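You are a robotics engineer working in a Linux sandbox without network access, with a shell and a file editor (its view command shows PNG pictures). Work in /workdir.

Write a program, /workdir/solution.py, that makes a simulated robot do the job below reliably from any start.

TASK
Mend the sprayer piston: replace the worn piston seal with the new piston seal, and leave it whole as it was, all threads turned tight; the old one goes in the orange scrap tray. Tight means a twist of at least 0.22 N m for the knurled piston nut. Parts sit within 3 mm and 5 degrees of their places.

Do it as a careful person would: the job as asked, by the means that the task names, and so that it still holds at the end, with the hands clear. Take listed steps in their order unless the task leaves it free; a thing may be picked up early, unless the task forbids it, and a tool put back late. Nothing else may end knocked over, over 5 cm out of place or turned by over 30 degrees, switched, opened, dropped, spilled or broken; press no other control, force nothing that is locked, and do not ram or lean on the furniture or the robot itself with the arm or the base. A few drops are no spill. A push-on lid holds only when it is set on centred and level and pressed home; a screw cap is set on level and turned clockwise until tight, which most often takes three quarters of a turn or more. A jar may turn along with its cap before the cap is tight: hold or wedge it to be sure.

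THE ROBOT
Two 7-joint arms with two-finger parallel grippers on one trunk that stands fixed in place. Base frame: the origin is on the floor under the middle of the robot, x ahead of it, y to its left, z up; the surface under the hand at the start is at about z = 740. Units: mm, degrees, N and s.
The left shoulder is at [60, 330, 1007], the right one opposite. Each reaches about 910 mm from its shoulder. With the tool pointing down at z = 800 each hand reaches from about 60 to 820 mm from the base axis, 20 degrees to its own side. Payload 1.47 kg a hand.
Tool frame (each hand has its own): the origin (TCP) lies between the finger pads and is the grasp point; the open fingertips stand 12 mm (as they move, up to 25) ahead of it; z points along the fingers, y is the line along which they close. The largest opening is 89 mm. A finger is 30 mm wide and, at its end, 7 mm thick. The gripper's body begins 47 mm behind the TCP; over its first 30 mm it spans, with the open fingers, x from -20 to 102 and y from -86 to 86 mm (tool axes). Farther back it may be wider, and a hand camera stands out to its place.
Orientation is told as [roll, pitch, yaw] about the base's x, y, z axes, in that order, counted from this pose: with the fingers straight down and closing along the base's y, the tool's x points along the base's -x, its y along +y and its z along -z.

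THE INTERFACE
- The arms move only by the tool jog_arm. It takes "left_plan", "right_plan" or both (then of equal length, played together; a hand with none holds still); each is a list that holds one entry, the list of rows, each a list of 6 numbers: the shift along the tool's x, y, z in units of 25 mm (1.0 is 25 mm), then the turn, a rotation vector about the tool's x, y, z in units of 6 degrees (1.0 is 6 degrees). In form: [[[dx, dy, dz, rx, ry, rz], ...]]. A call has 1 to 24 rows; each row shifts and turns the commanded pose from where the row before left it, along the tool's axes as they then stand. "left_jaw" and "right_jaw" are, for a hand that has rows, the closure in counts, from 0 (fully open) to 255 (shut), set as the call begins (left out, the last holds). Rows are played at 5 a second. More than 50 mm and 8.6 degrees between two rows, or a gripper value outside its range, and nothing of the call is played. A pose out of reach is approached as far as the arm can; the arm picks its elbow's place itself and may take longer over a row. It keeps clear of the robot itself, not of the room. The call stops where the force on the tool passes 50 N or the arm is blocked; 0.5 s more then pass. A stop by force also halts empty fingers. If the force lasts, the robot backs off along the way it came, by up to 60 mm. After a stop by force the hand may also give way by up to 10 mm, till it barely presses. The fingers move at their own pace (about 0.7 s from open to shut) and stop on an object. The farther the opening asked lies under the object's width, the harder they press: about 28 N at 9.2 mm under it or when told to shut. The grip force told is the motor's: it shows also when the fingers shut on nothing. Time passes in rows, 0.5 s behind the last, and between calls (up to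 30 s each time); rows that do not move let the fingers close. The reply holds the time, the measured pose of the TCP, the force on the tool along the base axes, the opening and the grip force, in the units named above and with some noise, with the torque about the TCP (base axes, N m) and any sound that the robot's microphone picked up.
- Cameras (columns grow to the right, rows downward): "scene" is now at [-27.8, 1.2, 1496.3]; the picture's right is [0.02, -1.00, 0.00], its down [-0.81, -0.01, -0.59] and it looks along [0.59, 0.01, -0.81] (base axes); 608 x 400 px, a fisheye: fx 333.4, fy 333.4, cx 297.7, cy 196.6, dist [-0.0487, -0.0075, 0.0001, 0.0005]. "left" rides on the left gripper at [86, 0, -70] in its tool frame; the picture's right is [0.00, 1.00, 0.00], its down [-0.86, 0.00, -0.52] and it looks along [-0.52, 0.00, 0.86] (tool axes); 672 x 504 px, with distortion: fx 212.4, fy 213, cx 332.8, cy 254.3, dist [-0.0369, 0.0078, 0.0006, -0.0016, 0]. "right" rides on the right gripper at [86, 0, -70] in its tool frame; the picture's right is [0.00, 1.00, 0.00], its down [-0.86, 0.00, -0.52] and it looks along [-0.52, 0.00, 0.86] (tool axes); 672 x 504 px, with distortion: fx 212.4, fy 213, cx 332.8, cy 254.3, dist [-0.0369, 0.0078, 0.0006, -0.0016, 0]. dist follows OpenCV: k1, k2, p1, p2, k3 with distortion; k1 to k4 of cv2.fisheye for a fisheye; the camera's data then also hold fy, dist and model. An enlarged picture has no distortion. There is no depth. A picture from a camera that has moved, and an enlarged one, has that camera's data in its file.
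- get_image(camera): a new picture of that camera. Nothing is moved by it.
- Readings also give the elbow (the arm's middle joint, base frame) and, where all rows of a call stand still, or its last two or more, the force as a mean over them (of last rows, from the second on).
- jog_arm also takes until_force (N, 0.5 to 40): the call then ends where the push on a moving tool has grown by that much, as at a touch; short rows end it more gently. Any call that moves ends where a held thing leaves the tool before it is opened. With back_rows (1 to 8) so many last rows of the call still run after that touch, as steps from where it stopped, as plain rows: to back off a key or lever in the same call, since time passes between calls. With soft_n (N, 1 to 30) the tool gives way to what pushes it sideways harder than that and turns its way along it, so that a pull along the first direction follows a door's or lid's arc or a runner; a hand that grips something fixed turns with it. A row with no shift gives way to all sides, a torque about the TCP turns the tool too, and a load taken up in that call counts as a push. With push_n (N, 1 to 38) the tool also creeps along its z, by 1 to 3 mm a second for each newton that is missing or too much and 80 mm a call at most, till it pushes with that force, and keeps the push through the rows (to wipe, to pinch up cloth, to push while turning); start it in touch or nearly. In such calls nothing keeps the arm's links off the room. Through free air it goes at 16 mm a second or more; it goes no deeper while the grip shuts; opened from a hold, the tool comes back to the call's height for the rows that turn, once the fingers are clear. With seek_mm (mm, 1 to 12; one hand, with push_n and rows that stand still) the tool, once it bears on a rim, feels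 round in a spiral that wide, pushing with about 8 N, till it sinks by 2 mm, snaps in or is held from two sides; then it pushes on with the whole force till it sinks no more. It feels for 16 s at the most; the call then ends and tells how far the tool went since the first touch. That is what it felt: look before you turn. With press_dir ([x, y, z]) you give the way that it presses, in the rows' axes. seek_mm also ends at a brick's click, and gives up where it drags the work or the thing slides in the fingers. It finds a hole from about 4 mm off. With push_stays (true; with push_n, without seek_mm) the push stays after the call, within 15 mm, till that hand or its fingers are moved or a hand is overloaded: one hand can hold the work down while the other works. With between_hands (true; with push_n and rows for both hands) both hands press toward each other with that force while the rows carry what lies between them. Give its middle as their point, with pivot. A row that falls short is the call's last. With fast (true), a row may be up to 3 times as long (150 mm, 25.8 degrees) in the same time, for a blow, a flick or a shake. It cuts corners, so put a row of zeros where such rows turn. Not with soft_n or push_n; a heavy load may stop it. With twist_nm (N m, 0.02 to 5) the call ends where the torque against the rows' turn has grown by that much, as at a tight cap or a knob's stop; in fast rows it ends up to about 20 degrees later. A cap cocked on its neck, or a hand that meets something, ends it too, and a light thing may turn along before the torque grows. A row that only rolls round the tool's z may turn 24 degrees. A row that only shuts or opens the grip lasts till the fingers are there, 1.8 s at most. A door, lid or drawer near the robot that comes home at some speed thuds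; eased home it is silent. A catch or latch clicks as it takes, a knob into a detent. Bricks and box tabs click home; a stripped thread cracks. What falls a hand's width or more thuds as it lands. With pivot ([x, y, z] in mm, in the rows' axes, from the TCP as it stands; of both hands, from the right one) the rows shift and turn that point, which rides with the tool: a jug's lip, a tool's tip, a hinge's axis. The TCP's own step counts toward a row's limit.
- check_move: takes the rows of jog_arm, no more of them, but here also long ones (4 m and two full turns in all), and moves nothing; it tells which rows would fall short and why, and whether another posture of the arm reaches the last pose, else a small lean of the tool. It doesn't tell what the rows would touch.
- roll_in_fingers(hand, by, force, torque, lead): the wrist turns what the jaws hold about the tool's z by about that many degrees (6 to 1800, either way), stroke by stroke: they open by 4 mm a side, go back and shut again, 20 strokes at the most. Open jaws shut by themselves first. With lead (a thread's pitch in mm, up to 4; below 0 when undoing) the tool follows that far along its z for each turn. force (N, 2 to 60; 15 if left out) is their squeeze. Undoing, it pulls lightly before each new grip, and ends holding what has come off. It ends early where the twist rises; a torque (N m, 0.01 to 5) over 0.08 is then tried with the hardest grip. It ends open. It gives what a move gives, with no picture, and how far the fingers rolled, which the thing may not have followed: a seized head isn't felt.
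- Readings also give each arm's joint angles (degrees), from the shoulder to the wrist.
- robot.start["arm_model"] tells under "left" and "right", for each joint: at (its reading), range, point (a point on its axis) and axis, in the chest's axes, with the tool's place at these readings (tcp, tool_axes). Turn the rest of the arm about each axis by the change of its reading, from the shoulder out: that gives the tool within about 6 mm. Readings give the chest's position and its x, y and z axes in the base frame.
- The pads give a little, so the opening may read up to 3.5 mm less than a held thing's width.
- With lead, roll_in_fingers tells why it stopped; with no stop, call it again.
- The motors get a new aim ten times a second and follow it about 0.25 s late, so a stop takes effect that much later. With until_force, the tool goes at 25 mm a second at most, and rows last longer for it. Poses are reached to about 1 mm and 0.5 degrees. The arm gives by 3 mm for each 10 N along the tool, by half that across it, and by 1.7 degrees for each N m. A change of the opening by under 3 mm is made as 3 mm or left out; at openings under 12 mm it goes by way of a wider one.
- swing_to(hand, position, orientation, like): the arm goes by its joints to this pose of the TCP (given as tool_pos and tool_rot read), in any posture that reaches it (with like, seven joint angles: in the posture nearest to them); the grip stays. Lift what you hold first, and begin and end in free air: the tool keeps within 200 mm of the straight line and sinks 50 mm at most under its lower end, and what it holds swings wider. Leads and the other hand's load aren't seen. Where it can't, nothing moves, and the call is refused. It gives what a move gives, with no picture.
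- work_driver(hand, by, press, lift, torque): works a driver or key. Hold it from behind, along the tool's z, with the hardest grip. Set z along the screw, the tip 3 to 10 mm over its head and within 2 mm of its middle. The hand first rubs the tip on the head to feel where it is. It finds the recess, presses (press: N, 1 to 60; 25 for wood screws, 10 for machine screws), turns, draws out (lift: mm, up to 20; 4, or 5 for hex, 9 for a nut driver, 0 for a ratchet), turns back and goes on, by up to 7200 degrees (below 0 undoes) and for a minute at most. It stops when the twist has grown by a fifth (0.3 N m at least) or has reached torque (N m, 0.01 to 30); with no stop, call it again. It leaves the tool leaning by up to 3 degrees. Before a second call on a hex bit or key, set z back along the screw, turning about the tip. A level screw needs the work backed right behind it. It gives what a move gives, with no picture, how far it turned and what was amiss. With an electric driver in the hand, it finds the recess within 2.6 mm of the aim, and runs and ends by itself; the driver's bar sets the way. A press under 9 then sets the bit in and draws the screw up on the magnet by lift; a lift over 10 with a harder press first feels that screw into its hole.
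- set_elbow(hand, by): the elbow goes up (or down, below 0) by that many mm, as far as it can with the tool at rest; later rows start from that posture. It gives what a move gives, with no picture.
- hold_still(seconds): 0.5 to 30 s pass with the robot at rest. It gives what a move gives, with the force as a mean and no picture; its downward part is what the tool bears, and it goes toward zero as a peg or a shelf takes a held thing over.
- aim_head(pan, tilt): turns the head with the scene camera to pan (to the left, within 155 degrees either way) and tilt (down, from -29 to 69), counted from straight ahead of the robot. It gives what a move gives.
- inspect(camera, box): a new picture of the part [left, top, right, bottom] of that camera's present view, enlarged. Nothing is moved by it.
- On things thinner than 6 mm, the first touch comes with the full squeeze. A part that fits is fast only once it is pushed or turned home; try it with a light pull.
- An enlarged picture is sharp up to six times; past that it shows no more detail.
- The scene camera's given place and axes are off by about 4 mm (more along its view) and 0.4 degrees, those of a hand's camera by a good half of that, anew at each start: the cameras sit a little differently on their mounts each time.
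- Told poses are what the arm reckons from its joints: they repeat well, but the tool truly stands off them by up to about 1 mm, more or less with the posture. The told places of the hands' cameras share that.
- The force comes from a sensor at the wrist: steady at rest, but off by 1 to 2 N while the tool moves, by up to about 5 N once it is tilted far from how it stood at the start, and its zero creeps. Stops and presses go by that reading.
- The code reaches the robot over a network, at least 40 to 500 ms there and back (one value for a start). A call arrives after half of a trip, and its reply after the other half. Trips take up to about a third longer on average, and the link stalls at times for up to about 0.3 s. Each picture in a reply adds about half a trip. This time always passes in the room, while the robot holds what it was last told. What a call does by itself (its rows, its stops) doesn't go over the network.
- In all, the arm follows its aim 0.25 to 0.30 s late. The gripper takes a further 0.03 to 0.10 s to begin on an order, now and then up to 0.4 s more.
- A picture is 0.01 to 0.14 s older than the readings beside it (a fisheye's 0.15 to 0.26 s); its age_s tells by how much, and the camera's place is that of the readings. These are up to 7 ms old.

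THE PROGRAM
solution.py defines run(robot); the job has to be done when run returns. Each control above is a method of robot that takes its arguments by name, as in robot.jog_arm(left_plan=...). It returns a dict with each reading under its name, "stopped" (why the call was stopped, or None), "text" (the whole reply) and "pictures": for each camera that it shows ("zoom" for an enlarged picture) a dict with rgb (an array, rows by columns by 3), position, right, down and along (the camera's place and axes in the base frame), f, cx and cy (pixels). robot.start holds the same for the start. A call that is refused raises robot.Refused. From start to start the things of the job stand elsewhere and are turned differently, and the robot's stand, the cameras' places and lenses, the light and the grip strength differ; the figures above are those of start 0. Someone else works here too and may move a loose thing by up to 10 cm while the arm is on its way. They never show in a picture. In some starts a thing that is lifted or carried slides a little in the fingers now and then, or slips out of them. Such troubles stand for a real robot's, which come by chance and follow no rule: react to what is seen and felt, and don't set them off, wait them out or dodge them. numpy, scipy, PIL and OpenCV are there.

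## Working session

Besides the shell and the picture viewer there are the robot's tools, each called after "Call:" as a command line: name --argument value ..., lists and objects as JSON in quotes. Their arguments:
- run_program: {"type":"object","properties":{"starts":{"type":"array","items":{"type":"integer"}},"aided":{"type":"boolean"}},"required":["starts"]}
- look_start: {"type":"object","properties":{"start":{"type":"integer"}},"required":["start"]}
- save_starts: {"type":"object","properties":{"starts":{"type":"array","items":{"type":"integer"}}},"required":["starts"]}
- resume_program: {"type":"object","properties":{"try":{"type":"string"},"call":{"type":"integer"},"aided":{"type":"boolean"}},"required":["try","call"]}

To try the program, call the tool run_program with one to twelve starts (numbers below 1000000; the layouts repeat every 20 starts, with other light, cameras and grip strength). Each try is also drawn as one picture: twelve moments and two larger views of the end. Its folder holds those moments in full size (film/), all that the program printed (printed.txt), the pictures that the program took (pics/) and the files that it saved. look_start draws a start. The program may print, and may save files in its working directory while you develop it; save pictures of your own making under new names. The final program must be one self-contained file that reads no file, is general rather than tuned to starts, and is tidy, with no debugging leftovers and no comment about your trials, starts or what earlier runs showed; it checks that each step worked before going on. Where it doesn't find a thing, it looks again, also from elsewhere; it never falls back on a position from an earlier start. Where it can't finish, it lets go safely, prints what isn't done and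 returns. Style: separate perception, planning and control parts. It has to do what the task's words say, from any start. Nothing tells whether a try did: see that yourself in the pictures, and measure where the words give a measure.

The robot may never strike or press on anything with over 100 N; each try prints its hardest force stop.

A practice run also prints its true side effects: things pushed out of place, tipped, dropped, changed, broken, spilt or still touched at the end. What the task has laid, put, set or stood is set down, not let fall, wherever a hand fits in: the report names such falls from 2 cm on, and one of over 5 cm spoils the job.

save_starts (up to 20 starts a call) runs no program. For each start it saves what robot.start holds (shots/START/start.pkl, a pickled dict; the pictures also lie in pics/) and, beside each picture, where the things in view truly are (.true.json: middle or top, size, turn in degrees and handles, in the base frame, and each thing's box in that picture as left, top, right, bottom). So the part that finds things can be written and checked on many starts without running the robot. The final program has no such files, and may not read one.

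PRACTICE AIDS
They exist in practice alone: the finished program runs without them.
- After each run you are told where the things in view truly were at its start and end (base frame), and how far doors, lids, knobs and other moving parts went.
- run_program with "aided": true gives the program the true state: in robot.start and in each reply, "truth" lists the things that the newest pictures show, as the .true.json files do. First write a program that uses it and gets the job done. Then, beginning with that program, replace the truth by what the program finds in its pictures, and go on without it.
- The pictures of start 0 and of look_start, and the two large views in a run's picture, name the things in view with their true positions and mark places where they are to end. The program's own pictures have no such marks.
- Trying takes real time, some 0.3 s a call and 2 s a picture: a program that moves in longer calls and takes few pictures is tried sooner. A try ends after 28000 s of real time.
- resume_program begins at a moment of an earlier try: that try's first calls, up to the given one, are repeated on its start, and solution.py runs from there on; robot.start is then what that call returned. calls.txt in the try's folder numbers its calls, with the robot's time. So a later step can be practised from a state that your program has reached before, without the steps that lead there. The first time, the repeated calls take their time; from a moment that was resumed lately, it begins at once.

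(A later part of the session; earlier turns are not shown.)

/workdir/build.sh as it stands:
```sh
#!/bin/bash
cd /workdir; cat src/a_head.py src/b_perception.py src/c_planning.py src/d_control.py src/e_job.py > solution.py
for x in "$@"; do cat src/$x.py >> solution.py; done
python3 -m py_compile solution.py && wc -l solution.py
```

```bash
cd /workdir && cat src/e_job.py
```

```text
# ---------------------------------------------------------------------------------------------
# The job
# ---------------------------------------------------------------------------------------------

TRIES = 10
TIGHT = 0.22                   # N m
WORK_AREA = np.array([540.0, 0.0, TABLE_Z])


@dataclass(eq=False)
class Part:
    shape: Shape
    seat: float                # the height of its underside on the whole piston, over the table
    level: float = None        # that height as it is now, while the part is on the rod
    place: np.ndarray = None   # where it was last known to lie, while it is neither on the rod nor held
    axis: tuple = (0.0, 0.0, 1.0)
    fell: bool = False         # it has slipped out of the fingers, and so may have turned over
    misses: tuple = ()         # places at which it seemed to lie and a closer look did not show it


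class Repair:
    def __init__(self, robot):
        self.robot = robot
        self.arms = {side: Arm(robot, side) for side in SIGN}
        self.active = None     # the arm that is out over the table
        self.fitter = None     # the arm that works on the piston
        self.foot = None       # where the piston's axis meets the table
        self.tray = None
        self.table = None
        self.spoilt = []       # places that turned out not to be bare
        self.worn, self.new = Part(WORN_SEAL, SEAL_SEAT, SEAL_SEAT), Part(NEW_SEAL, SEAL_SEAT)
        heights = np.cumsum([SEAL_SEAT + NEW_SEAL.height] + [shape.height for shape in PACKING])
        self.packing = [Part(shape, seat, seat) for shape, seat in zip(PACKING, heights)]
        self.nut = Part(NUT, NUT_SEAT, NUT_SEAT)
        self.parts = [self.worn, self.new, *self.packing, self.nut]

    def steps(self):
        """What is to be done, in order: (words, action, arguments)."""
        return [("find the piston, the new seal and the tray", self.survey, ()),
                ("take the nut off", self.set_aside, (self.nut,)),
                *[(f"take the {part.shape.name} off", self.set_aside, (part,)) for part in self.packing[::-1]],
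                ("lay the worn seal in the scrap tray", self.scrap, (self.worn,)),
                *[(f"put the {part.shape.name} on", self.fit, (part,)) for part in [self.new, *self.packing]],
                ("start the nut on its thread", self.fit, (self.nut,)),
                ("turn the nut tight", self.tighten, ()),
                ("check that the worn seal is still in the tray", self.check_scrap, ()),
                ("check the finished piston", self.check_piston, ())]

    # --- Looking -------------------------------------------------------------------------------

    def use(self, side):
        """The arm of a side, with the other one out of its way."""
        if self.active and self.active.side != side:
            self.active.rest()
        self.active = self.arms.get(side)
        return self.active

    def head_views(self):
        """Views of the work from the head, with the arms out of the way."""
        self.use(None)
        for pan, tilt in ((0, 52), (22, 50), (-22, 50), (0, 40)):
            self.robot.aim_head(pan=pan, tilt=tilt)
            yield View(self.robot.inspect(camera="scene", box=[145, 95, 455, 325])["pictures"]["zoom"])

    def search_views(self, last_place):
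        """Views in which to look for a thing: from over its last place, from the head, from all round."""
        if last_place is not None and self.active and in_reach(self.active.side, last_place):
            self.active.travel(last_place, easy_yaw(self.active.side, last_place))
            yield self.active.look()
        yield next(self.head_views())
        for offset, turn in (((0, 0), 120), ((-60, 170), 0), ((-60, -170), 0), ((-170, 0), 110)):
            place = self.foot[:2] + offset
            side = self.fitter.side if in_reach(self.fitter.side, place) else nearer_side(place)
            if in_reach(side, place):
                self.use(side).travel(place, easy_yaw(side, place) + SIGN[side] * turn)
                yield self.active.look()
        yield from self.head_views()

    def support(self, place):
        """How high over the table a part lies at a place: in the tray, on the stand's plate, or on neither."""
        on_plate = np.all(np.abs(place[:2] - self.foot[:2]) < PLATE_HALF)
        return TRAY_FLOOR if self.tray.margin(place) > 10 else PLATE_TOP * on_plate

    def may_lie(self, part, places):
        """At which places a loose part can lie. One with no colour to tell it by has to be on the worktop."""
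        likely = (distance(places, self.foot) > 35) & self.table.is_open(places)
        likely &= in_reach("left", places, slack=20) | in_reach("right", places, slack=20)
        likely &= sum(distance(places, miss) < 20 for miss in part.misses) < 2
        for other in self.parts:
            if other is not part and other.place is not None:
                likely &= distance(places, other.place) > 20
        return likely & self.table.at(self.table.worktop, places) if part in (self.nut, self.worn) else likely

    def locate(self, view, part, centre, reach):
        """Note where and how a view shows a loose part. Tells whether it does."""
        def allowed(middles):
            return self.may_lie(part, middles) & ~view.behind_piston(middles, self.foot)

        sightings = find_loose(view, part.shape, point(centre, self.foot[2]), reach, allowed, part.fell)
        if sightings:
            best, to_middle = sightings[0], part.shape.height / 2 * UP
            part.place = view.in_line(best.place + to_middle, self.support(best.place)) - to_middle
            part.axis = best.axis
        return bool(sightings)

    def search(self, part):
        if not any(self.locate(view, part, self.foot, 380) for view in self.search_views(part.place)):
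            raise Unfinished(f"the {part.shape.name} is nowhere to be seen within reach")

    def search_tray(self):
        for view in self.search_views(self.tray and self.tray.centre):
            tray = find_tray(view, self.foot, 380)
            if tray:
                self.tray = tray
                return
        raise Unfinished("the scrap tray is nowhere to be seen")

    def survey(self):
        for arm in self.arms.values():
            arm.unwind()
        for view in self.head_views():
            for sighting in find(view, PISTON, WORK_AREA, 380)[:1]:
                if in_reach(nearer_side(sighting.place), sighting.place) and self.measure_piston(sighting.place):
                    view.eye += self.foot - sighting.place
                    self.tray = find_tray(view, self.foot, 380)
                    if self.tray is None:
                        self.search_tray()
                    self.table = map_table(view, self.foot, self.tray)
                    if not self.locate(view, self.new, self.foot, 380):
                        self.search(self.new)
                    return
            self.use(None)
        raise Unfinished("the piston is nowhere to be seen within reach")

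    def measure_piston(self, guess):
        """Find the axis from two opposite looks, in which the camera's error cancels, and feel the top."""
        arm = self.fitter = self.use("left" if in_reach("left", guess) else "right")
        arm.set_opening(60)
        places = []
        for turn in (0, 180):
            arm.travel(places[0] if places else guess, easy_yaw(arm.side, guess) + SIGN[arm.side] * turn,
                       height=TRAVEL_Z + 15)
            places += [sighting.place for sighting in find(arm.look(), PISTON_FROM_ABOVE, guess, 40)[:1]]
        if len(places) < 2:
            return False
        self.foot = np.mean(places, axis=0)
        top = self.feel_nut_top()
        if top is None or abs(top - NUT_TOP - TABLE_Z) > 12:
            return False
        self.foot[2] = top - NUT_TOP
        return True

    def feel_nut_top(self):
        """The height of the nut's top, felt with the shut fingers, or None."""
        arm = self.fitter
        arm.set_opening(0)
        arm.move(self.foot + (NUT_TOP + TIP_AHEAD + 17) * UP, easy_yaw(arm.side, self.foot))
        touched = arm.feel(self.foot + (NUT_TOP + TIP_AHEAD - 14) * UP, force=3, step=2)
        top = arm.position[2] - TIP_AHEAD
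        arm.move(point(self.foot, TRAVEL_Z))
        return top if touched else None

    # --- Moving loose parts --------------------------------------------------------------------

    def posts(self, without):
        """What the hand has to keep clear of, but for one part."""
        built_to = max([SEAL_SEAT] + [part.level + part.shape.height for part in self.parts if part.level])
        loose = [(*part.place[:2], part.shape.radius, part.place[2] + part.shape.height)
                 for part in self.parts if part is not without and part.place is not None]
        return np.array(piston_posts(self.foot, built_to) + tray_posts(self.tray, self.foot[2]) + loose
                        + backdrop_posts(self.table))

    def approach(self, arm, part, blocked):
        """Bring the open hand over a loose part. Tells whether it still lies as the grasp was planned."""
        expected, opening = part.place, 2 * part.shape.radius + 18
        arm.set_opening(opening)
        arm.travel(expected, *plan_grasp(arm.side, part.shape, expected, part.axis, opening, self.posts(part), blocked))
        if arm.feel(point(grip_point(part.shape, expected, arm.aim_axes), self.foot[2] + 115), step=5):
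            blocked.append((arm.yaw, arm.lean))
            return False
        seen_closely = part.fell and self.locate(arm.look_closely(BELOW_BOX)[0], part, expected, 25)
        if not seen_closely and not self.locate(arm.look(), part, expected, 120):
            blocked.append((arm.yaw, arm.lean))
            part.misses += (expected,)
            self.search(part)
            return False
        across = top_yaw(part.axis) is None or angle_between(arm.yaw, top_yaw(part.axis), 180) < 15
        return across and distance(part.place, expected) < 12

    def pick(self, part, side):
        """Pick a loose part up, right way up, with the hand of a side if that reaches it."""
        blocked = []
        for _ in range(2 * TRIES):
            arm = self.use(side if in_reach(side, part.place) else nearer_side(part.place))
            if not self.approach(arm, part, blocked):
                continue
            goal, opening = grip_point(part.shape, part.place, arm.aim_axes), arm.opening
            arm.move(point(goal, arm.aim[2]))
            if arm.feel(goal, step=5):
                if arm.position[2] - TIP_AHEAD > self.foot[2] + PLATE_TOP + (6 if arm.lean else 2.5):
                    blocked.append((arm.yaw, arm.lean))
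                    continue
                arm.move(arm.aim + 1.5 * UP)
            if not arm.grip(part.shape):
                blocked.append((arm.yaw, arm.lean))
                arm.release(opening)
                continue
            arm.load, part.place, part.misses = part.shape, None, ()
            if is_upright(part.axis):
                return
            self.turn_up(arm, part, (side, arm.side))
            blocked = []
        raise Unfinished(f"the {part.shape.name} could not be picked up")

    def turn_up(self, arm, part, sides):
        """Set a part that had fallen over down nearer to upright, or else turned round for the next grasp."""
        top = part.axis @ arm.aim_axes
        if top[0] > -0.4:
            self.park(arm, part, sides, lean=45)
        else:
            self.park(arm, part, sides, wish=easy_yaw(arm.side, self.foot))
            part.axis = arm.aim_axes @ top

    def lay_down(self, arm, part, place, lean=0.0):
        """Lower the held part from above a place until it rests there, and let go. Tells whether it did."""
        goal = grip_point(part.shape, place)
        if lean:
            arm.move(arm.aim, lean=lean)
        arm.move(point(place, self.foot[2] + 85))
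        touched = arm.feel(goal + 12 * UP, step=5) or arm.feel(goal - 8 * UP, force=4, step=2)
        rests = touched and arm.position[2] < goal[2] + 17
        if rests:
            arm.release(2 * part.shape.radius + 12)
            part.place, part.axis = np.array(place), UP
        if lean:
            arm.travel(place, arm.yaw)
        return rests

    def park(self, arm, part, sides, lean=0.0, wish=None):
        """Set the held part down on bare table where the arms of `sides` reach it."""
        for _ in range(TRIES):
            taken = [(other.place, 85) for other in self.parts if other.place is not None]
            taken += [(self.foot, 180 if lean else 135), (self.tray.centre, 120)]
            place = parking_place(self.table, self.foot, sides, taken + [(place, 50) for place in self.spoilt])
            yaw = release_yaw(arm.side, part.shape, place, self.posts(part), arm.yaw if wish is None else wish)
            arm.travel(place, leaning_yaw(arm.side, place) if lean else yaw)
            if is_bare(arm.look(), place) and self.lay_down(arm, part, place, lean):
                return
            self.spoilt.append(place)
        raise Unfinished(f"no bare place was found for the {part.shape.name}")

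    def take(self, part, side):
        """Get a part into the hand of a side, by way of the table if only the other one reaches it."""
        for _ in range(TRIES):
            if self.arms[side].load:
                return self.arms[side]
            if self.active and self.active.load:
                self.park(self.active, part, (side, self.active.side))
            elif part.level:
                self.take_off(part)
            else:
                self.pick(part, side)
        raise Unfinished(f"the {side} hand cannot get hold of the {part.shape.name}")

    def carry(self, part, attempt):
        """Repeat an attempt at moving a part until it works, finding the part again if it slips out."""
        for _ in range(TRIES):
            try:
                if attempt():
                    return
            except Slipped:
                self.find_dropped(part)
        raise Unfinished(f"the {part.shape.name} could not be put in its place")

    def find_dropped(self, part):
        below = point(self.active.position, self.foot[2])
        self.active.release(62)
        part.fell = True
        part.level = self.feel_on_rod(part) if distance(below, self.foot) < 100 else None
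        if not part.level:
            part.place = below
            self.search(part)

    def feel_on_rod(self, part):
        """The level at which the fingers find a dropped part on the rod, seated or caught higher up, or None."""
        arm = self.use(self.fitter.side)
        arm.set_opening(62)
        arm.travel(self.foot, easy_yaw(arm.side, self.foot))
        levels = [NUT_ON_STUD] if part is self.nut else [*np.arange(SHANK_TOP - 4, part.seat, -9), part.seat]
        for level in levels:
            if arm.feel(self.over_rod(part, level), step=5):
                break
            found = arm.grip(part.shape)
            arm.release(62)
            if found:
                return level if part is self.nut else max(level - 4, part.seat)
        return None

    def set_aside(self, part):
        def attempt():
            self.park(self.take(part, self.fitter.side), part, (self.fitter.side,))
            return True

        self.carry(part, attempt)

    def tray_side(self):
        for side in (self.fitter.side, nearer_side(self.tray.centre)):
            if in_reach(side, tray_spot(side, self.tray)):
                return side
        raise Unfinished("the scrap tray is out of reach")

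    def scrap(self, part):
        def attempt():
            arm = self.take(part, self.tray_side())
            place = point(tray_spot(arm.side, self.tray), self.foot[2] + TRAY_FLOOR)
            arm.travel(place, release_yaw(arm.side, part.shape, place, self.posts(part), arm.yaw))
            tray = find_tray(arm.look(), point(place, self.foot[2]), 120)
            if tray is None:
                self.park(arm, part, (arm.side,))
                self.search_tray()
                return False
            self.tray = tray
            return distance(tray_spot(arm.side, tray), place) < 10 \
                and self.lay_down(arm, part, place) and self.lies_in_tray(part)

        self.carry(part, attempt)

    def lies_in_tray(self, part):
        arm = self.use(self.tray_side())
        place = point(tray_spot(arm.side, self.tray), self.foot[2])
        arm.set_opening(56)
        arm.travel(place, easy_yaw(arm.side, place))
        view = arm.look()
        self.tray = find_tray(view, place, 120) or self.tray
        if not self.locate(view, part, place, 120):
            self.search(part)
        return self.tray.margin(part.place) > 15

    def check_scrap(self):
        if not self.lies_in_tray(self.worn):
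            self.scrap(self.worn)

    # --- Work on the piston --------------------------------------------------------------------

    def over_rod(self, part, level):
        """Where the TCP is when a part is held on the axis with its underside at a level."""
        return grip_point(part.shape, self.foot + level * UP)

    def take_off(self, part):
        """Lift the topmost part off the rod."""
        arm = self.use(self.fitter.side)
        low, high = stroke_ends(arm.side, self.foot)
        arm.set_opening(60)
        arm.travel(self.foot, low if part is self.nut else easy_yaw(arm.side, self.foot))
        if arm.feel(self.over_rod(part, part.level), step=5):
            raise Unfinished(f"the hand cannot get down to the {part.shape.name}")
        arm.settle(self.over_rod(part, part.level))
        if not arm.grip(part.shape):
            raise Unfinished(f"the {part.shape.name} is not where it belongs on the rod")
        if part is self.nut:
            self.unscrew(low, high)
        offset = (self.foot + part.level * UP - arm.position) @ arm.axes
        arm.load = part.shape
        if arm.feel(self.over_rod(part, STUD_TOP + 6), force=25, step=5):
            arm.release(60)
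            return
        seated, part.level = part.level == part.seat, None
        arm.move(point(self.foot, TRAVEL_Z))
        if seated and part is not self.nut:
            arm.note_camera_error(offset)

    def unscrew(self, low, high):
        """Turn the nut until it comes along with a light pull. It ends in the fingers."""
        arm = self.fitter
        arm.aim = self.over_rod(self.nut, self.nut.level)
        for _ in range(16):
            if not arm.screw(self.foot, high) or not arm.holds(NUT):
                raise Unfinished("the nut does not turn")
            if arm.aim[2] > self.over_rod(self.nut, NUT_ON_STUD - 2)[2] and arm.comes_along():
                self.nut.level = NUT_ON_STUD
                return
            arm.wind_back(low)
        raise Unfinished("the nut does not come off")

    def fit(self, part):
        """Put a part on the rod. How it sits in the fingers is checked after the pick and again over the rod."""
        def attempt():
            arm = self.take(part, self.fitter.side)
            arm.move(point(arm.aim, max(arm.aim[2], self.foot[2] + 85)))
            offset, yaw = arm.good_hold(play=3), easy_yaw(arm.side, self.foot)
            if offset is not None:
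                arm.travel(self.foot - tool_axes(yaw) @ offset, yaw)
                offset = arm.good_hold(play=7)
            if offset is not None and (self.start_nut(offset) if part is self.nut else self.slide_on(part, offset)):
                return True
            self.park(arm, part, (arm.side,))
            return False

        self.carry(part, attempt)

    def slide_on(self, part, offset):
        """Slide the held ring, whose underside is at `offset` in the hand, down to its seat."""
        arm = self.fitter
        base = self.foot - arm.aim_axes @ offset        # the TCP for a ring on the axis, at table height
        play = 2.5 + max(grip_depth(part.shape) - offset[2] - 3, 0)     # fingers that reach past it stop early
        arm.move(base + (STUD_TOP + 8) * UP)
        if arm.feel(base + (SHANK_TOP + 7) * UP, force=6):
            return False
        arm.settle(base + (SHANK_TOP + 7) * UP)
        arm.feel(base + (part.seat - 4) * UP, force=8)
        if arm.position[2] - base[2] > part.seat + play:
            arm.play([STILL] * 4, push_n=10, seek_mm=4)
            arm.resync()
        if not -2.5 < arm.position[2] - base[2] - part.seat < play:
            arm.feel(point(arm.aim, base[2] + STUD_TOP + 6), force=25, step=5)
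            return False
        arm.release(60)
        part.level = part.seat
        return True

    def start_nut(self, offset):
        """Set the held nut on the stud and turn it until a light pull no longer lifts it."""
        arm = self.fitter
        base = self.foot - arm.aim_axes @ offset
        arm.move(base + (STUD_TOP + 4) * UP)
        arm.settle(base + (STUD_TOP + 4) * UP)
        arm.feel(base + (STUD_TOP - 10) * UP, force=4, step=1.5)
        if arm.position[2] - base[2] > NUT_ON_STUD + 1.5:
            arm.play([STILL] * 4, push_n=6, seek_mm=3)
            arm.resync()
        if abs(arm.position[2] - base[2] - NUT_ON_STUD + 1) > 2.5:
            return False
        arm.release(52)
        self.nut.level = NUT_ON_STUD
        low, high = stroke_ends(arm.side, self.foot)
        arm.wind_back(high)
        arm.settle(self.over_rod(self.nut, NUT_ON_STUD))
        arm.aim = self.over_rod(self.nut, NUT_ON_STUD)
        for stroke in range(5):
            arm.screw(self.foot, low, press=0.6)
            if stroke >= 1:
                if not arm.comes_along():
                    return True
                arm.play(arm.rows_to(self.over_rod(self.nut, NUT_ON_STUD - 1)))
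            arm.wind_back(high)
        raise Unfinished("the nut does not take on the thread")

    def tighten(self):
        """Run the nut down until the twist rises, then wring it until it has borne more than enough."""
        arm = self.fitter
        low, high = stroke_ends(arm.side, self.foot)
        lowest, seated = self.over_rod(self.nut, NUT_SEAT + 1)[2], False
        for _ in range(20):
            arm.wind_back(high)
            arm.play(arm.rows_to(point(self.foot, max(arm.aim[2], lowest))))
            if not seated:
                seated = not arm.screw(self.foot, low, twist_nm=0.15)
                continue
            twist = arm.wring()
            if twist > 1.2 * TIGHT:
                arm.release(60)
                print(f"The nut has borne a twist of {twist:.2f} N m.")
                return
            seated = False
        raise Unfinished("the nut does not get tight")

    def check_piston(self):
        arm = self.use(self.fitter.side)
        arm.set_opening(60)
        arm.travel(self.foot, easy_yaw(arm.side, self.foot), height=TRAVEL_Z + 15)
        if not find(arm.look(), PISTON_FROM_ABOVE, self.foot, 40):
            raise Unfinished("the piston does not look whole")
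        top = self.feel_nut_top()
        if top is None or abs(top - self.foot[2] - NUT_TOP) > 1.5:
            raise Unfinished("the nut does not sit at its height")

    def clear_away(self):
        """Set down whatever is still held, let go, and take the hands away."""
        arm = self.active
        if arm is None:
            return
        try:
            if arm.load:
                self.park(arm, Part(arm.load, seat=0), (arm.side,))
        except (Unfinished, Slipped, self.robot.Refused) as trouble:
            print(f"The held part could not be set down: {trouble}")
        if not arm.load:
            arm.release(max(arm.opening, 56))
        arm.rest()


def run(robot):
    repair = Repair(robot)
    steps = repair.steps()
    try:
        while steps:
            _, action, arguments = steps[0]
            action(*arguments)
            steps.pop(0)
        print("The piston is whole on its new seal, the nut is tight and the worn seal is in the scrap tray.")
    except Exception as trouble:     # whatever has gone wrong, the hands still have to let go and get clear
        print(f"Stopped: {trouble!r}. Not done: {'; '.join(words for words, _, _ in steps)}.")
    try:
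        repair.clear_away()
    except (Unfinished, Slipped, robot.Refused) as trouble:
        print(f"The hands are not clear: {trouble!r}.")
```

```bash
cd /workdir && cat src/z_debug.py && cat digest.py
```

```text
# ---- development logging only ----
import time as _time, traceback as _tb, sys as _sys
_LOG=open('log.txt','w',buffering=1); _T0=_time.time()
def log(*a): print(*a,file=_LOG)
class _Spy:
    def __init__(s,r): s._r=r; s.start=r.start; s.Refused=r.Refused; s.n=0; s.seen={}
    def __getattr__(s,name):
        f=getattr(s._r,name)
        def call(**k):
            who=[fr.name for fr in _tb.extract_stack()[-6:-1] if fr.name not in('play','call','wrapped','attempt','carry','run','_run','<module>')]
            try: r=f(**k)
            except s._r.Refused as e: log('REFUSED',name,e); raise
            s.n+=1
            h='right' if ('right_plan' in k or 'right' in (k.get('hand'),k.get('camera'))) else 'left'
            o={a:b for a,b in k.items() if not a.endswith(('_plan','like','box','camera','hand'))}
            ex=[l for l in r['text'].split('\n') if any(w in l for w in('reach','sound','felt','sank','went','thud','click','crack'))]
            if name in('get_image','inspect','aim_head'): log(s.n,r.get('time'),name,k.get('camera'),'/'.join(who[-3:]))
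            else: log(s.n,r['time'],'/'.join(who[-3:]),h[0],r[h+'_tool_pos'],r[h+'_tool_rot'],'F',r[h+'_force'],'Tz',r[h+'_torque'][2],'w',r[h+'_gripper_width'],r[h+'_finger_force'],'j',round(r[h+'_joint angles'][0]),round(r[h+'_joint angles'][6]),*[f'{a.split("_")[0]}={b}' for a,b in o.items() if 'jaw' not in a],(r['stopped'] or '')[:110],*ex)
            for t in r.get('truth',[]):
                if 'centre' in t and any(w in t['name'] for w in('piston','ring','gland','tray')):
                    pass
            if r.get('truth') and name in('get_image','inspect'):
                log('      TRUE',*['%s%s t%s'%(t['name'][:5],[int(x) for x in t['centre']],t.get('tilt')) for t in r['truth'] if 'centre' in t and any(w in t['name'] for w in('piston','ring','gland','tray'))])
            return r
        return call
def _trace(name,show):
    owner,attr=(globals(),name) if '.' not in name else (globals()[name.split('.')[0]],name.split('.')[1])
    f=owner[attr] if isinstance(owner,dict) else getattr(owner,attr)
    def wrapped(*a,**k):
        r=f(*a,**k); log('   >>',attr,show(r,*a)); return r
    if isinstance(owner,dict): owner[attr]=wrapped
    else: setattr(owner,attr,wrapped)
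_s=lambda s:'%s e%.2f c%.2f tilt%.1f'%(s.place.round(1),s.edges,s.colour,np.degrees(np.arccos(min(1,s.axis[2]))))
_trace('find',lambda r,v,sh,*a:[sh.name[:7]]+[_s(s) for s in r[:2]])
_trace('find_tray',lambda r,*a:r)
_trace('is_bare',lambda r,*a:r)
_trace('find_held',lambda r,v,sh,tcp,ax,*a:(sh.name[:7],((r.place-tcp)@ax).round(2).tolist(),_s(r)))
_trace('Arm.note_camera_error',lambda r,a,*b:np.round(a.camera_errors,1).tolist())
_trace('Arm.good_hold',lambda r,a,*b:(r is not None,np.round(a.camera_errors,1).tolist()[-1:]))
_trace('Repair.locate',lambda r,s,v,p,*a:(r,p.shape.name[:7],np.round(p.place,1).tolist() if r else '',np.round(p.axis,2).tolist()))
_trace('Repair.feel_on_rod',lambda r,*a:r)
_trace('plan_grasp',lambda r,*a:np.round(r).tolist())
_trace('Arm.wring',lambda r,*a:r)
_trace('Arm.comes_along',lambda r,*a:r)
_trace('Repair.measure_piston',lambda r,s,*a:(r,s.foot))
_trace('Repair.feel_nut_top',lambda r,s,*a:r)
_run=run
def run(robot):
    _run(_Spy(robot)); log('END real',_time.time()-_T0)
import sys,glob,re,numpy as np
for d in sorted(glob.glob('runs/%s_*'%sys.argv[1])):
    L=open(d+'/log.txt').read().split('\n'); ev=[]
    F=0;j=[];off=[];pk=0
    for l in L:
        m=re.search(r' F \[(.*?)\].* j (-?\d+) (-?\d+)',l)
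        if m: 
            f=np.linalg.norm(eval(m[1])); j.append((int(m[2]),int(m[3])))
            if f>F: F=f; Fl=' '.join(l.split()[:3:2])
        if 'left the tool' in l or 'thud' in l or 'crack' in l or 'REFUSED' in l or 'seek=' in l or 'blocked' in l or 'short' in l or 'out of reach' in l: ev.append(re.sub(r'; the commanded pose is now the measured one','',l)[:250])
        if 'find_dropped/release' in l and 'left the tool' not in ''.join(ev[-1:]): ev.append(l[:200])
        if '>> find_held' in l: 
            o=eval(re.search(r'\[.*?\]',l)[0]); e=re.search(r' e(\S+) .*tilt([\d.]+)',l); off.append('%.0f/%.0f/%s/%.0f'%(o[0],o[2],e[1][2:],float(e[2])))
    n=lambda s:sum(s in l for l in L)
    j=np.array(j); foot=[l for l in L if 'measure_piston (True' in l]
    print(d[5:],'maxF %.0f'%F,Fl,'j1',j[:,0].min(),j[:,0].max(),'j7',j[:,1].min(),j[:,1].max(),'looks',n('pick/look'),'search',n('search_views/look')+n('search_views/head'),'parks',n('is_bare'),'bad',n('is_bare False'),'wring',n('>> wring'),re.findall(r'feel_nut_top ([\d.]+)$','\n'.join(L),re.M),np.round(eval(re.search(r'\[.*\]',foot[0])[0]),1)[:2] if foot else None)
    if len(sys.argv)>2: print('    ',*off)
    for e in ev: print('     !',e)
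```

```bash
cd /workdir && cp -r src bak/src_024 && ./build.sh z_debug && (python3 -m pyflakes solution.py 2>/dev/null || echo no pyflakes)
```

```text
1407 solution.py
no pyflakes
```

Call:
run_program --starts '[221,224,228,229]' --aided true

```text
start 221: the program ran to its end; ended at 646 s after 317 calls; force stops 0; side effects: none; picture: runs/024_start221/film.png
truly, at the start (base frame, mm): new piston seal middle [541.0, 2.0, 747.0], turned -131.0 degrees; blue packing ring middle [540.0, 120.0, 821.0], turned -90.0 degrees; leather packing ring middle [540.0, 120.0, 832.0], turned -90.0 degrees; blue packing ring middle [540.0, 120.0, 843.0], turned -90.0 degrees; brass gland middle [540.0, 120.0, 855.0], turned -90.0 degrees; knurled piston nut middle [540.0, 120.0, 875.0], turned -90.0 degrees; worn piston seal middle [540.0, 120.0, 809.0], turned -90.0 degrees; scrap top [616.0, -138.0, 744.0], turned 171.0 degrees; leaflet middle [694.0, 206.0, 873.0], turned -87.0 degrees; arm cover middle [430.0, 506.0, 757.0], turned -90.0 degrees; orange scrap tray middle [616.0, -138.0, 752.0], turned 171.0 degrees; door buffer middle [380.0, 535.0, 752.0], turned -90.0 degrees
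truly, at the end (base frame, mm): new piston seal middle [540.0, 121.0, 809.0], turned -124.0 degrees; blue packing ring middle [540.0, 120.0, 821.0], turned -112.0 degrees; leather packing ring middle [540.0, 120.0, 832.0], turned -93.0 degrees; blue packing ring middle [540.0, 120.0, 843.0], turned -105.0 degrees; brass gland middle [540.0, 121.0, 855.0], turned -72.0 degrees; knurled piston nut middle [540.0, 120.0, 875.0], turned 143.0 degrees; worn piston seal middle [616.0, -134.0, 751.0], turned -147.0 degrees; scrap top [616.0, -138.0, 744.0], turned 171.0 degrees; white sample box right front ear middle [370.0, -441.0, 741.0], turned to -0.0 degrees (shut 90.0, open 0.0); white sample box inner wall middle [475.0, -389.0, 741.0], turned to 0.0 degrees (shut 90.0, open 0.0); arm cover middle [430.0, 506.0, 757.0], turned -90.0 degrees; white sample box wall top middle [475.0, -416.0, 741.0], turned to -0.0 degrees (shut 90.0, open 0.0); door buffer middle [380.0, 535.0, 752.0], turned -90.0 degrees; white sample box front wall middle [475.0, -443.0, 741.0], turned to -0.0 degrees (shut 90.0, open 0.0); white sample box right side middle [370.0, -548.0, 741.0], turned to 0.0 degrees (shut 90.0, open 0.0); hinge damper middle [427.0, 564.0, 762.0], turned -90.0 degrees
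truly, parts that move: white sample box right front ear turns from 90 (shut) to 0 (open) degrees: -0 at the start, -0 to -0 on the way, -0 at the end; white sample box inner wall turns from 90 (shut) to 0 (open) degrees: 0 at the start, 0 to 0 on the way, 0 at the end; white sample box wall top turns from 90 (shut) to 0 (open) degrees: -0 at the start, -0 to -0 on the way, -0 at the end; white sample box front wall turns from 90 (shut) to 0 (open) degrees: -0 at the start, -0 to -0 on the way, -0 at the end; white sample box right side turns from 90 (shut) to 0 (open) degrees: 0 at the start, 0 to 0 on the way, 0 at the end; white sample box left front ear turns from 90 (shut) to 0 (open) degrees: -0 at the start, -0 to -0 on the way, -0 at the end
The nut has borne a twist of 0.45 N m.
The piston is whole on its new seal, the nut is tight and the worn seal is in the scrap tray.

start 224: the program ran to its end; ended at 598 s after 284 calls; force stops 0; side effects: none; picture: runs/024_start224/film.png
truly, at the start (base frame, mm): new piston seal middle [640.0, -1.0, 747.0], turned 136.0 degrees; blue packing ring middle [540.0, 20.0, 821.0], turned -90.0 degrees; leather packing ring middle [540.0, 20.0, 832.0], turned -90.0 degrees; blue packing ring middle [540.0, 20.0, 843.0], turned -90.0 degrees; brass gland middle [540.0, 20.0, 855.0], turned -90.0 degrees; knurled piston nut middle [540.0, 20.0, 875.0], turned -90.0 degrees; worn piston seal middle [540.0, 20.0, 809.0], turned -90.0 degrees; scrap top [569.0, -156.0, 744.0], turned 69.0 degrees; orange scrap tray middle [569.0, -156.0, 752.0], turned 69.0 degrees; arm cover middle [430.0, 406.0, 757.0], turned -90.0 degrees
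truly, at the end (base frame, mm): new piston seal middle [540.0, 20.0, 809.0], turned 132.0 degrees; blue packing ring middle [540.0, 20.0, 821.0], turned -105.0 degrees; leather packing ring middle [540.0, 20.0, 832.0], turned -92.0 degrees; blue packing ring middle [540.0, 20.0, 843.0], turned -76.0 degrees; brass gland middle [540.0, 20.0, 855.0], turned -99.0 degrees; knurled piston nut middle [540.0, 20.0, 875.0], turned 132.0 degrees; worn piston seal middle [559.0, -147.0, 751.0], turned -136.0 degrees; scrap top [569.0, -156.0, 744.0], turned 69.0 degrees; door buffer middle [380.0, 435.0, 752.0], turned -90.0 degrees; arm cover middle [430.0, 406.0, 757.0], turned -90.0 degrees; hinge damper middle [427.0, 464.0, 762.0], turned -90.0 degrees; flange cover middle [477.0, 435.0, 755.0], turned -90.0 degrees; fittings board middle [505.0, 435.0, 752.0], turned -90.0 degrees; white sample box right front ear middle [370.0, -541.0, 741.0], turned to -0.0 degrees (shut 90.0, open 0.0); white sample box inner wall middle [475.0, -489.0, 741.0], turned to 0.0 degrees (shut 90.0, open 0.0); white sample box wall top middle [475.0, -516.0, 741.0], turned to -0.0 degrees (shut 90.0, open 0.0)
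truly, parts that move: white sample box right front ear turns from 90 (shut) to 0 (open) degrees: -0 at the start, -0 to -0 on the way, -0 at the end; white sample box inner wall turns from 90 (shut) to 0 (open) degrees: 0 at the start, 0 to 0 on the way, 0 at the end; white sample box wall top turns from 90 (shut) to 0 (open) degrees: -0 at the start, -0 to -0 on the way, -0 at the end; white sample box front wall turns from 90 (shut) to 0 (open) degrees: -0 at the start, -0 to -0 on the way, -0 at the end; white sample box left front ear turns from 90 (shut) to 0 (open) degrees: -0 at the start, -0 to -0 on the way, -0 at the end
The nut has borne a twist of 0.46 N m.
The piston is whole on its new seal, the nut is tight and the worn seal is in the scrap tray.

start 228: the program ran to its end; ended at 598 s after 281 calls; force stops 0; side effects: none; picture: runs/024_start228/film.png
truly, at the start (base frame, mm): new piston seal middle [430.0, -37.0, 747.0], turned 149.0 degrees; blue packing ring middle [540.0, 70.0, 821.0], turned -90.0 degrees; leather packing ring middle [540.0, 70.0, 832.0], turned -90.0 degrees; blue packing ring middle [540.0, 70.0, 843.0], turned -90.0 degrees; brass gland middle [540.0, 70.0, 855.0], turned -90.0 degrees; knurled piston nut middle [540.0, 70.0, 875.0], turned -90.0 degrees; worn piston seal middle [540.0, 70.0, 809.0], turned -90.0 degrees; scrap top [511.0, -160.0, 744.0], turned 89.0 degrees
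truly, at the end (base frame, mm): new piston seal middle [540.0, 70.0, 809.0], turned 164.0 degrees; blue packing ring middle [540.0, 70.0, 821.0], turned -105.0 degrees; leather packing ring middle [540.0, 70.0, 832.0], turned -75.0 degrees; blue packing ring middle [540.0, 70.0, 843.0], turned -95.0 degrees; brass gland middle [540.0, 70.0, 855.0], turned -105.0 degrees; knurled piston nut middle [540.0, 70.0, 875.0], turned 138.0 degrees; worn piston seal middle [511.0, -159.0, 751.0], turned -104.0 degrees; scrap top [511.0, -160.0, 744.0], turned 89.0 degrees; arm cover middle [430.0, 456.0, 757.0], turned -90.0 degrees; door buffer middle [380.0, 485.0, 752.0], turned -90.0 degrees; white sample box right front ear middle [370.0, -491.0, 741.0], turned to -0.0 degrees (shut 90.0, open 0.0); hinge damper middle [427.0, 514.0, 762.0], turned -90.0 degrees; white sample box inner wall middle [475.0, -440.0, 741.0], turned to 0.0 degrees (shut 90.0, open 0.0); flange cover middle [477.0, 485.0, 755.0], turned -90.0 degrees; white sample box wall top middle [475.0, -466.0, 741.0], turned to -0.0 degrees (shut 90.0, open 0.0); white sample box front wall middle [475.0, -493.0, 741.0], turned to -0.0 degrees (shut 90.0, open 0.0)
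truly, parts that move: white sample box right front ear turns from 90 (shut) to 0 (open) degrees: -0 at the start, -0 to -0 on the way, -0 at the end; white sample box inner wall turns from 90 (shut) to 0 (open) degrees: 0 at the start, 0 to 0 on the way, 0 at the end; white sample box wall top turns from 90 (shut) to 0 (open) degrees: -0 at the start, -0 to -0 on the way, -0 at the end; white sample box front wall turns from 90 (shut) to 0 (open) degrees: -0 at the start, -0 to -0 on the way, -0 at the end; white sample box left front ear turns from 90 (shut) to 0 (open) degrees: -0 at the start, -0 to -0 on the way, -0 at the end
The nut has borne a twist of 0.47 N m.
The piston is whole on its new seal, the nut is tight and the worn seal is in the scrap tray.

start 229: the program ran to its end; ended at 610 s after 293 calls; force stops 0; side effects: none; picture: runs/024_start229/film.png
truly, at the start (base frame, mm): new piston seal middle [491.0, -51.0, 747.0], turned 125.0 degrees; blue packing ring middle [640.0, 70.0, 821.0], turned -90.0 degrees; leather packing ring middle [640.0, 70.0, 832.0], turned -90.0 degrees; blue packing ring middle [640.0, 70.0, 843.0], turned -90.0 degrees; brass gland middle [640.0, 70.0, 855.0], turned -90.0 degrees; knurled piston nut middle [640.0, 70.0, 875.0], turned -90.0 degrees; worn piston seal middle [640.0, 70.0, 809.0], turned -90.0 degrees; scrap top [505.0, -188.0, 744.0], turned -6.0 degrees; orange scrap tray middle [505.0, -188.0, 752.0], turned -6.0 degrees; arm cover middle [530.0, 456.0, 757.0], turned -90.0 degrees; white sample box inner wall middle [575.0, -439.0, 741.0], turned to 0.0 degrees (shut 90.0, open 0.0); door buffer middle [480.0, 485.0, 752.0], turned -90.0 degrees
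truly, at the end (base frame, mm): new piston seal middle [640.0, 70.0, 809.0], turned 143.0 degrees; blue packing ring middle [640.0, 70.0, 821.0], turned -105.0 degrees; leather packing ring middle [640.0, 70.0, 832.0], turned -74.0 degrees; blue packing ring middle [640.0, 70.0, 843.0], turned -93.0 degrees; brass gland middle [640.0, 70.0, 855.0], turned -99.0 degrees; knurled piston nut middle [640.0, 70.0, 875.0], turned 142.0 degrees; worn piston seal middle [503.0, -188.0, 751.0], turned -80.0 degrees; scrap top [505.0, -188.0, 744.0], turned -6.0 degrees; door buffer middle [480.0, 485.0, 752.0], turned -90.0 degrees; white sample box right front ear middle [470.0, -491.0, 741.0], turned to -0.0 degrees (shut 90.0, open 0.0); arm cover middle [530.0, 456.0, 757.0], turned -90.0 degrees; orange scrap tray middle [505.0, -188.0, 752.0], turned -6.0 degrees; hinge damper middle [527.0, 514.0, 762.0], turned -90.0 degrees
truly, parts that move: white sample box inner wall turns from 90 (shut) to 0 (open) degrees: 0 at the start, 0 to 0 on the way, 0 at the end; white sample box right front ear turns from 90 (shut) to 0 (open) degrees: -0 at the start, -0 to -0 on the way, -0 at the end; white sample box wall top turns from 90 (shut) to 0 (open) degrees: -0 at the start, -0 to -0 on the way, -0 at the end; white sample box front wall turns from 90 (shut) to 0 (open) degrees: -0 at the start, -0 to -0 on the way, -0 at the end; white sample box left front ear turns from 90 (shut) to 0 (open) degrees: -0 at the start, -0 to -0 on the way, -0 at the end; white sample box right side turns from 90 (shut) to 0 (open) degrees: 0 at the start, 0 to 0 on the way, 0 at the end
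The nut has borne a twist of 0.44 N m.
The piston is whole on its new seal, the nut is tight and the worn seal is in the scrap tray.
```

```bash
cd /workdir && python3 digest.py 024 && grep -h "note_camera_error" runs/024_start221/log.txt | grep '>>'
```

```text
024_start221 maxF 5 301 tighten/wring j1 8 51 j7 -135 145 looks 0 search 2 parks 6 bad 0 wring 1 ['889.1', '888.7'] [540.1 119.6]
     ! 55 137.5 park/travel/move l [418.4, 63.1, 930.2] [-0.3, 0.3, 48.2] F [-0.1, -0.7, -0.3] Tz 0.0 w 32.4 0.0 j 48 -95 stopped in row 4 (left hand): the held thing left the tool heard: thud
     ! 77 176.5 park/travel/move l [512.2, 251.8, 929.7] [-0.4, 0.0, 45.3] F [0.0, -0.3, -0.2] Tz -0.01 w 32.4 0.1 j 30 -125 stopped in row 4 (left hand): the held thing left the tool heard: thud
     ! 194 403.0 fit/slide_on l [536.8, 117.6, 852.8] [-0.3, -0.3, 46.4] F [0.1, -0.3, 0.6] Tz 0.0 w 43.2 26.5 j 19 -108 push=10 seek=4 stopped in row 4 (left hand): it sank and bears again, or is held from two sides; the commanded pose is now th the left t
     ! 211 433.9 fit/slide_on l [537.5, 117.7, 863.9] [0.0, -0.3, 46.4] F [-0.1, 0.1, 1.0] Tz -0.01 w 43.9 28.2 j 16 -107 push=10 seek=4 stopped in row 4 (left hand): it sank and bears again, or is held from two sides; the commanded pose is now th the left 
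     ! 226 463.1 fit/slide_on l [538.0, 120.0, 876.0] [-1.1, -0.3, 45.5] F [-0.1, -0.2, 0.4] Tz 0.0 w 43.9 27.8 j 14 -108 push=10 seek=4 stopped in row 4 (left hand): it sank and bears again, or is held from two sides; the commanded pose is now th the left 
024_start224 maxF 6 135 fit/slide_on j1 -12 48 j7 -138 140 looks 0 search 3 parks 5 bad 0 wring 1 ['889.3', '889.2'] [540.1  19.6]
     ! 135 311.6 fit/slide_on l [536.9, 18.2, 832.9] [-0.2, -1.1, 36.0] F [3.3, -0.9, 5.5] Tz -0.02 w 43.6 28.6 j 18 -103 push=10 seek=4  the left tool went since the first touch: [-1.0, 0.1, -1.0]
     ! 182 399.4 fit/slide_on l [538.7, 18.8, 864.8] [-0.3, -0.1, 37.0] F [-0.7, 0.0, 0.5] Tz -0.02 w 43.6 27.8 j 14 -102 push=10 seek=4 stopped in row 4 (left hand): it sank and bears again, or is held from two sides; the commanded pose is now th the left 
024_start228 maxF 9 135 fit/slide_on j1 14 69 j7 -137 143 looks 0 search 0 parks 5 bad 0 wring 1 ['889.1', '889.1'] [540.1  69.7]
     ! 135 307.6 fit/slide_on l [538.0, 68.0, 831.4] [0.7, -1.1, 38.8] F [-1.2, 1.4, 9.2] Tz 0.01 w 43.5 27.5 j 41 -116 push=10 seek=4  the left tool went since the first touch: [-0.7, -0.3, -1.6]
024_start229 maxF 7 160 slide_on/feel j1 14 73 j7 -140 132 looks 0 search 1 parks 5 bad 0 wring 1 ['889.2', '889.1'] [640.3  70.5]
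     ! 40 109.0 park/travel/move l [507.8, 98.9, 928.3] [0.1, 0.0, -67.6] F [0.6, -0.1, -0.2] Tz -0.01 w 24.4 0.0 j 73 132 stopped in row 4 (left hand): the held thing left the tool heard: thud
   >> note_camera_error [[-3.8, -2.9, -0.1]]
   >> note_camera_error [[-3.8, -2.9, -0.1], [-4.0, -2.8, 0.3]]
   >> note_camera_error [[-3.8, -2.9, -0.1], [-4.0, -2.8, 0.3], [-3.3, -2.6, -0.4]]
   >> note_camera_error [[-3.8, -2.9, -0.1], [-4.0, -2.8, 0.3], [-3.3, -2.6, -0.4], [-3.9, -2.8, 0.2]]
   >> note_camera_error [[-3.8, -2.9, -0.1], [-4.0, -2.8, 0.3], [-3.3, -2.6, -0.4], [-3.9, -2.8, 0.2], [-2.8, -2.7, -0.9]]
```

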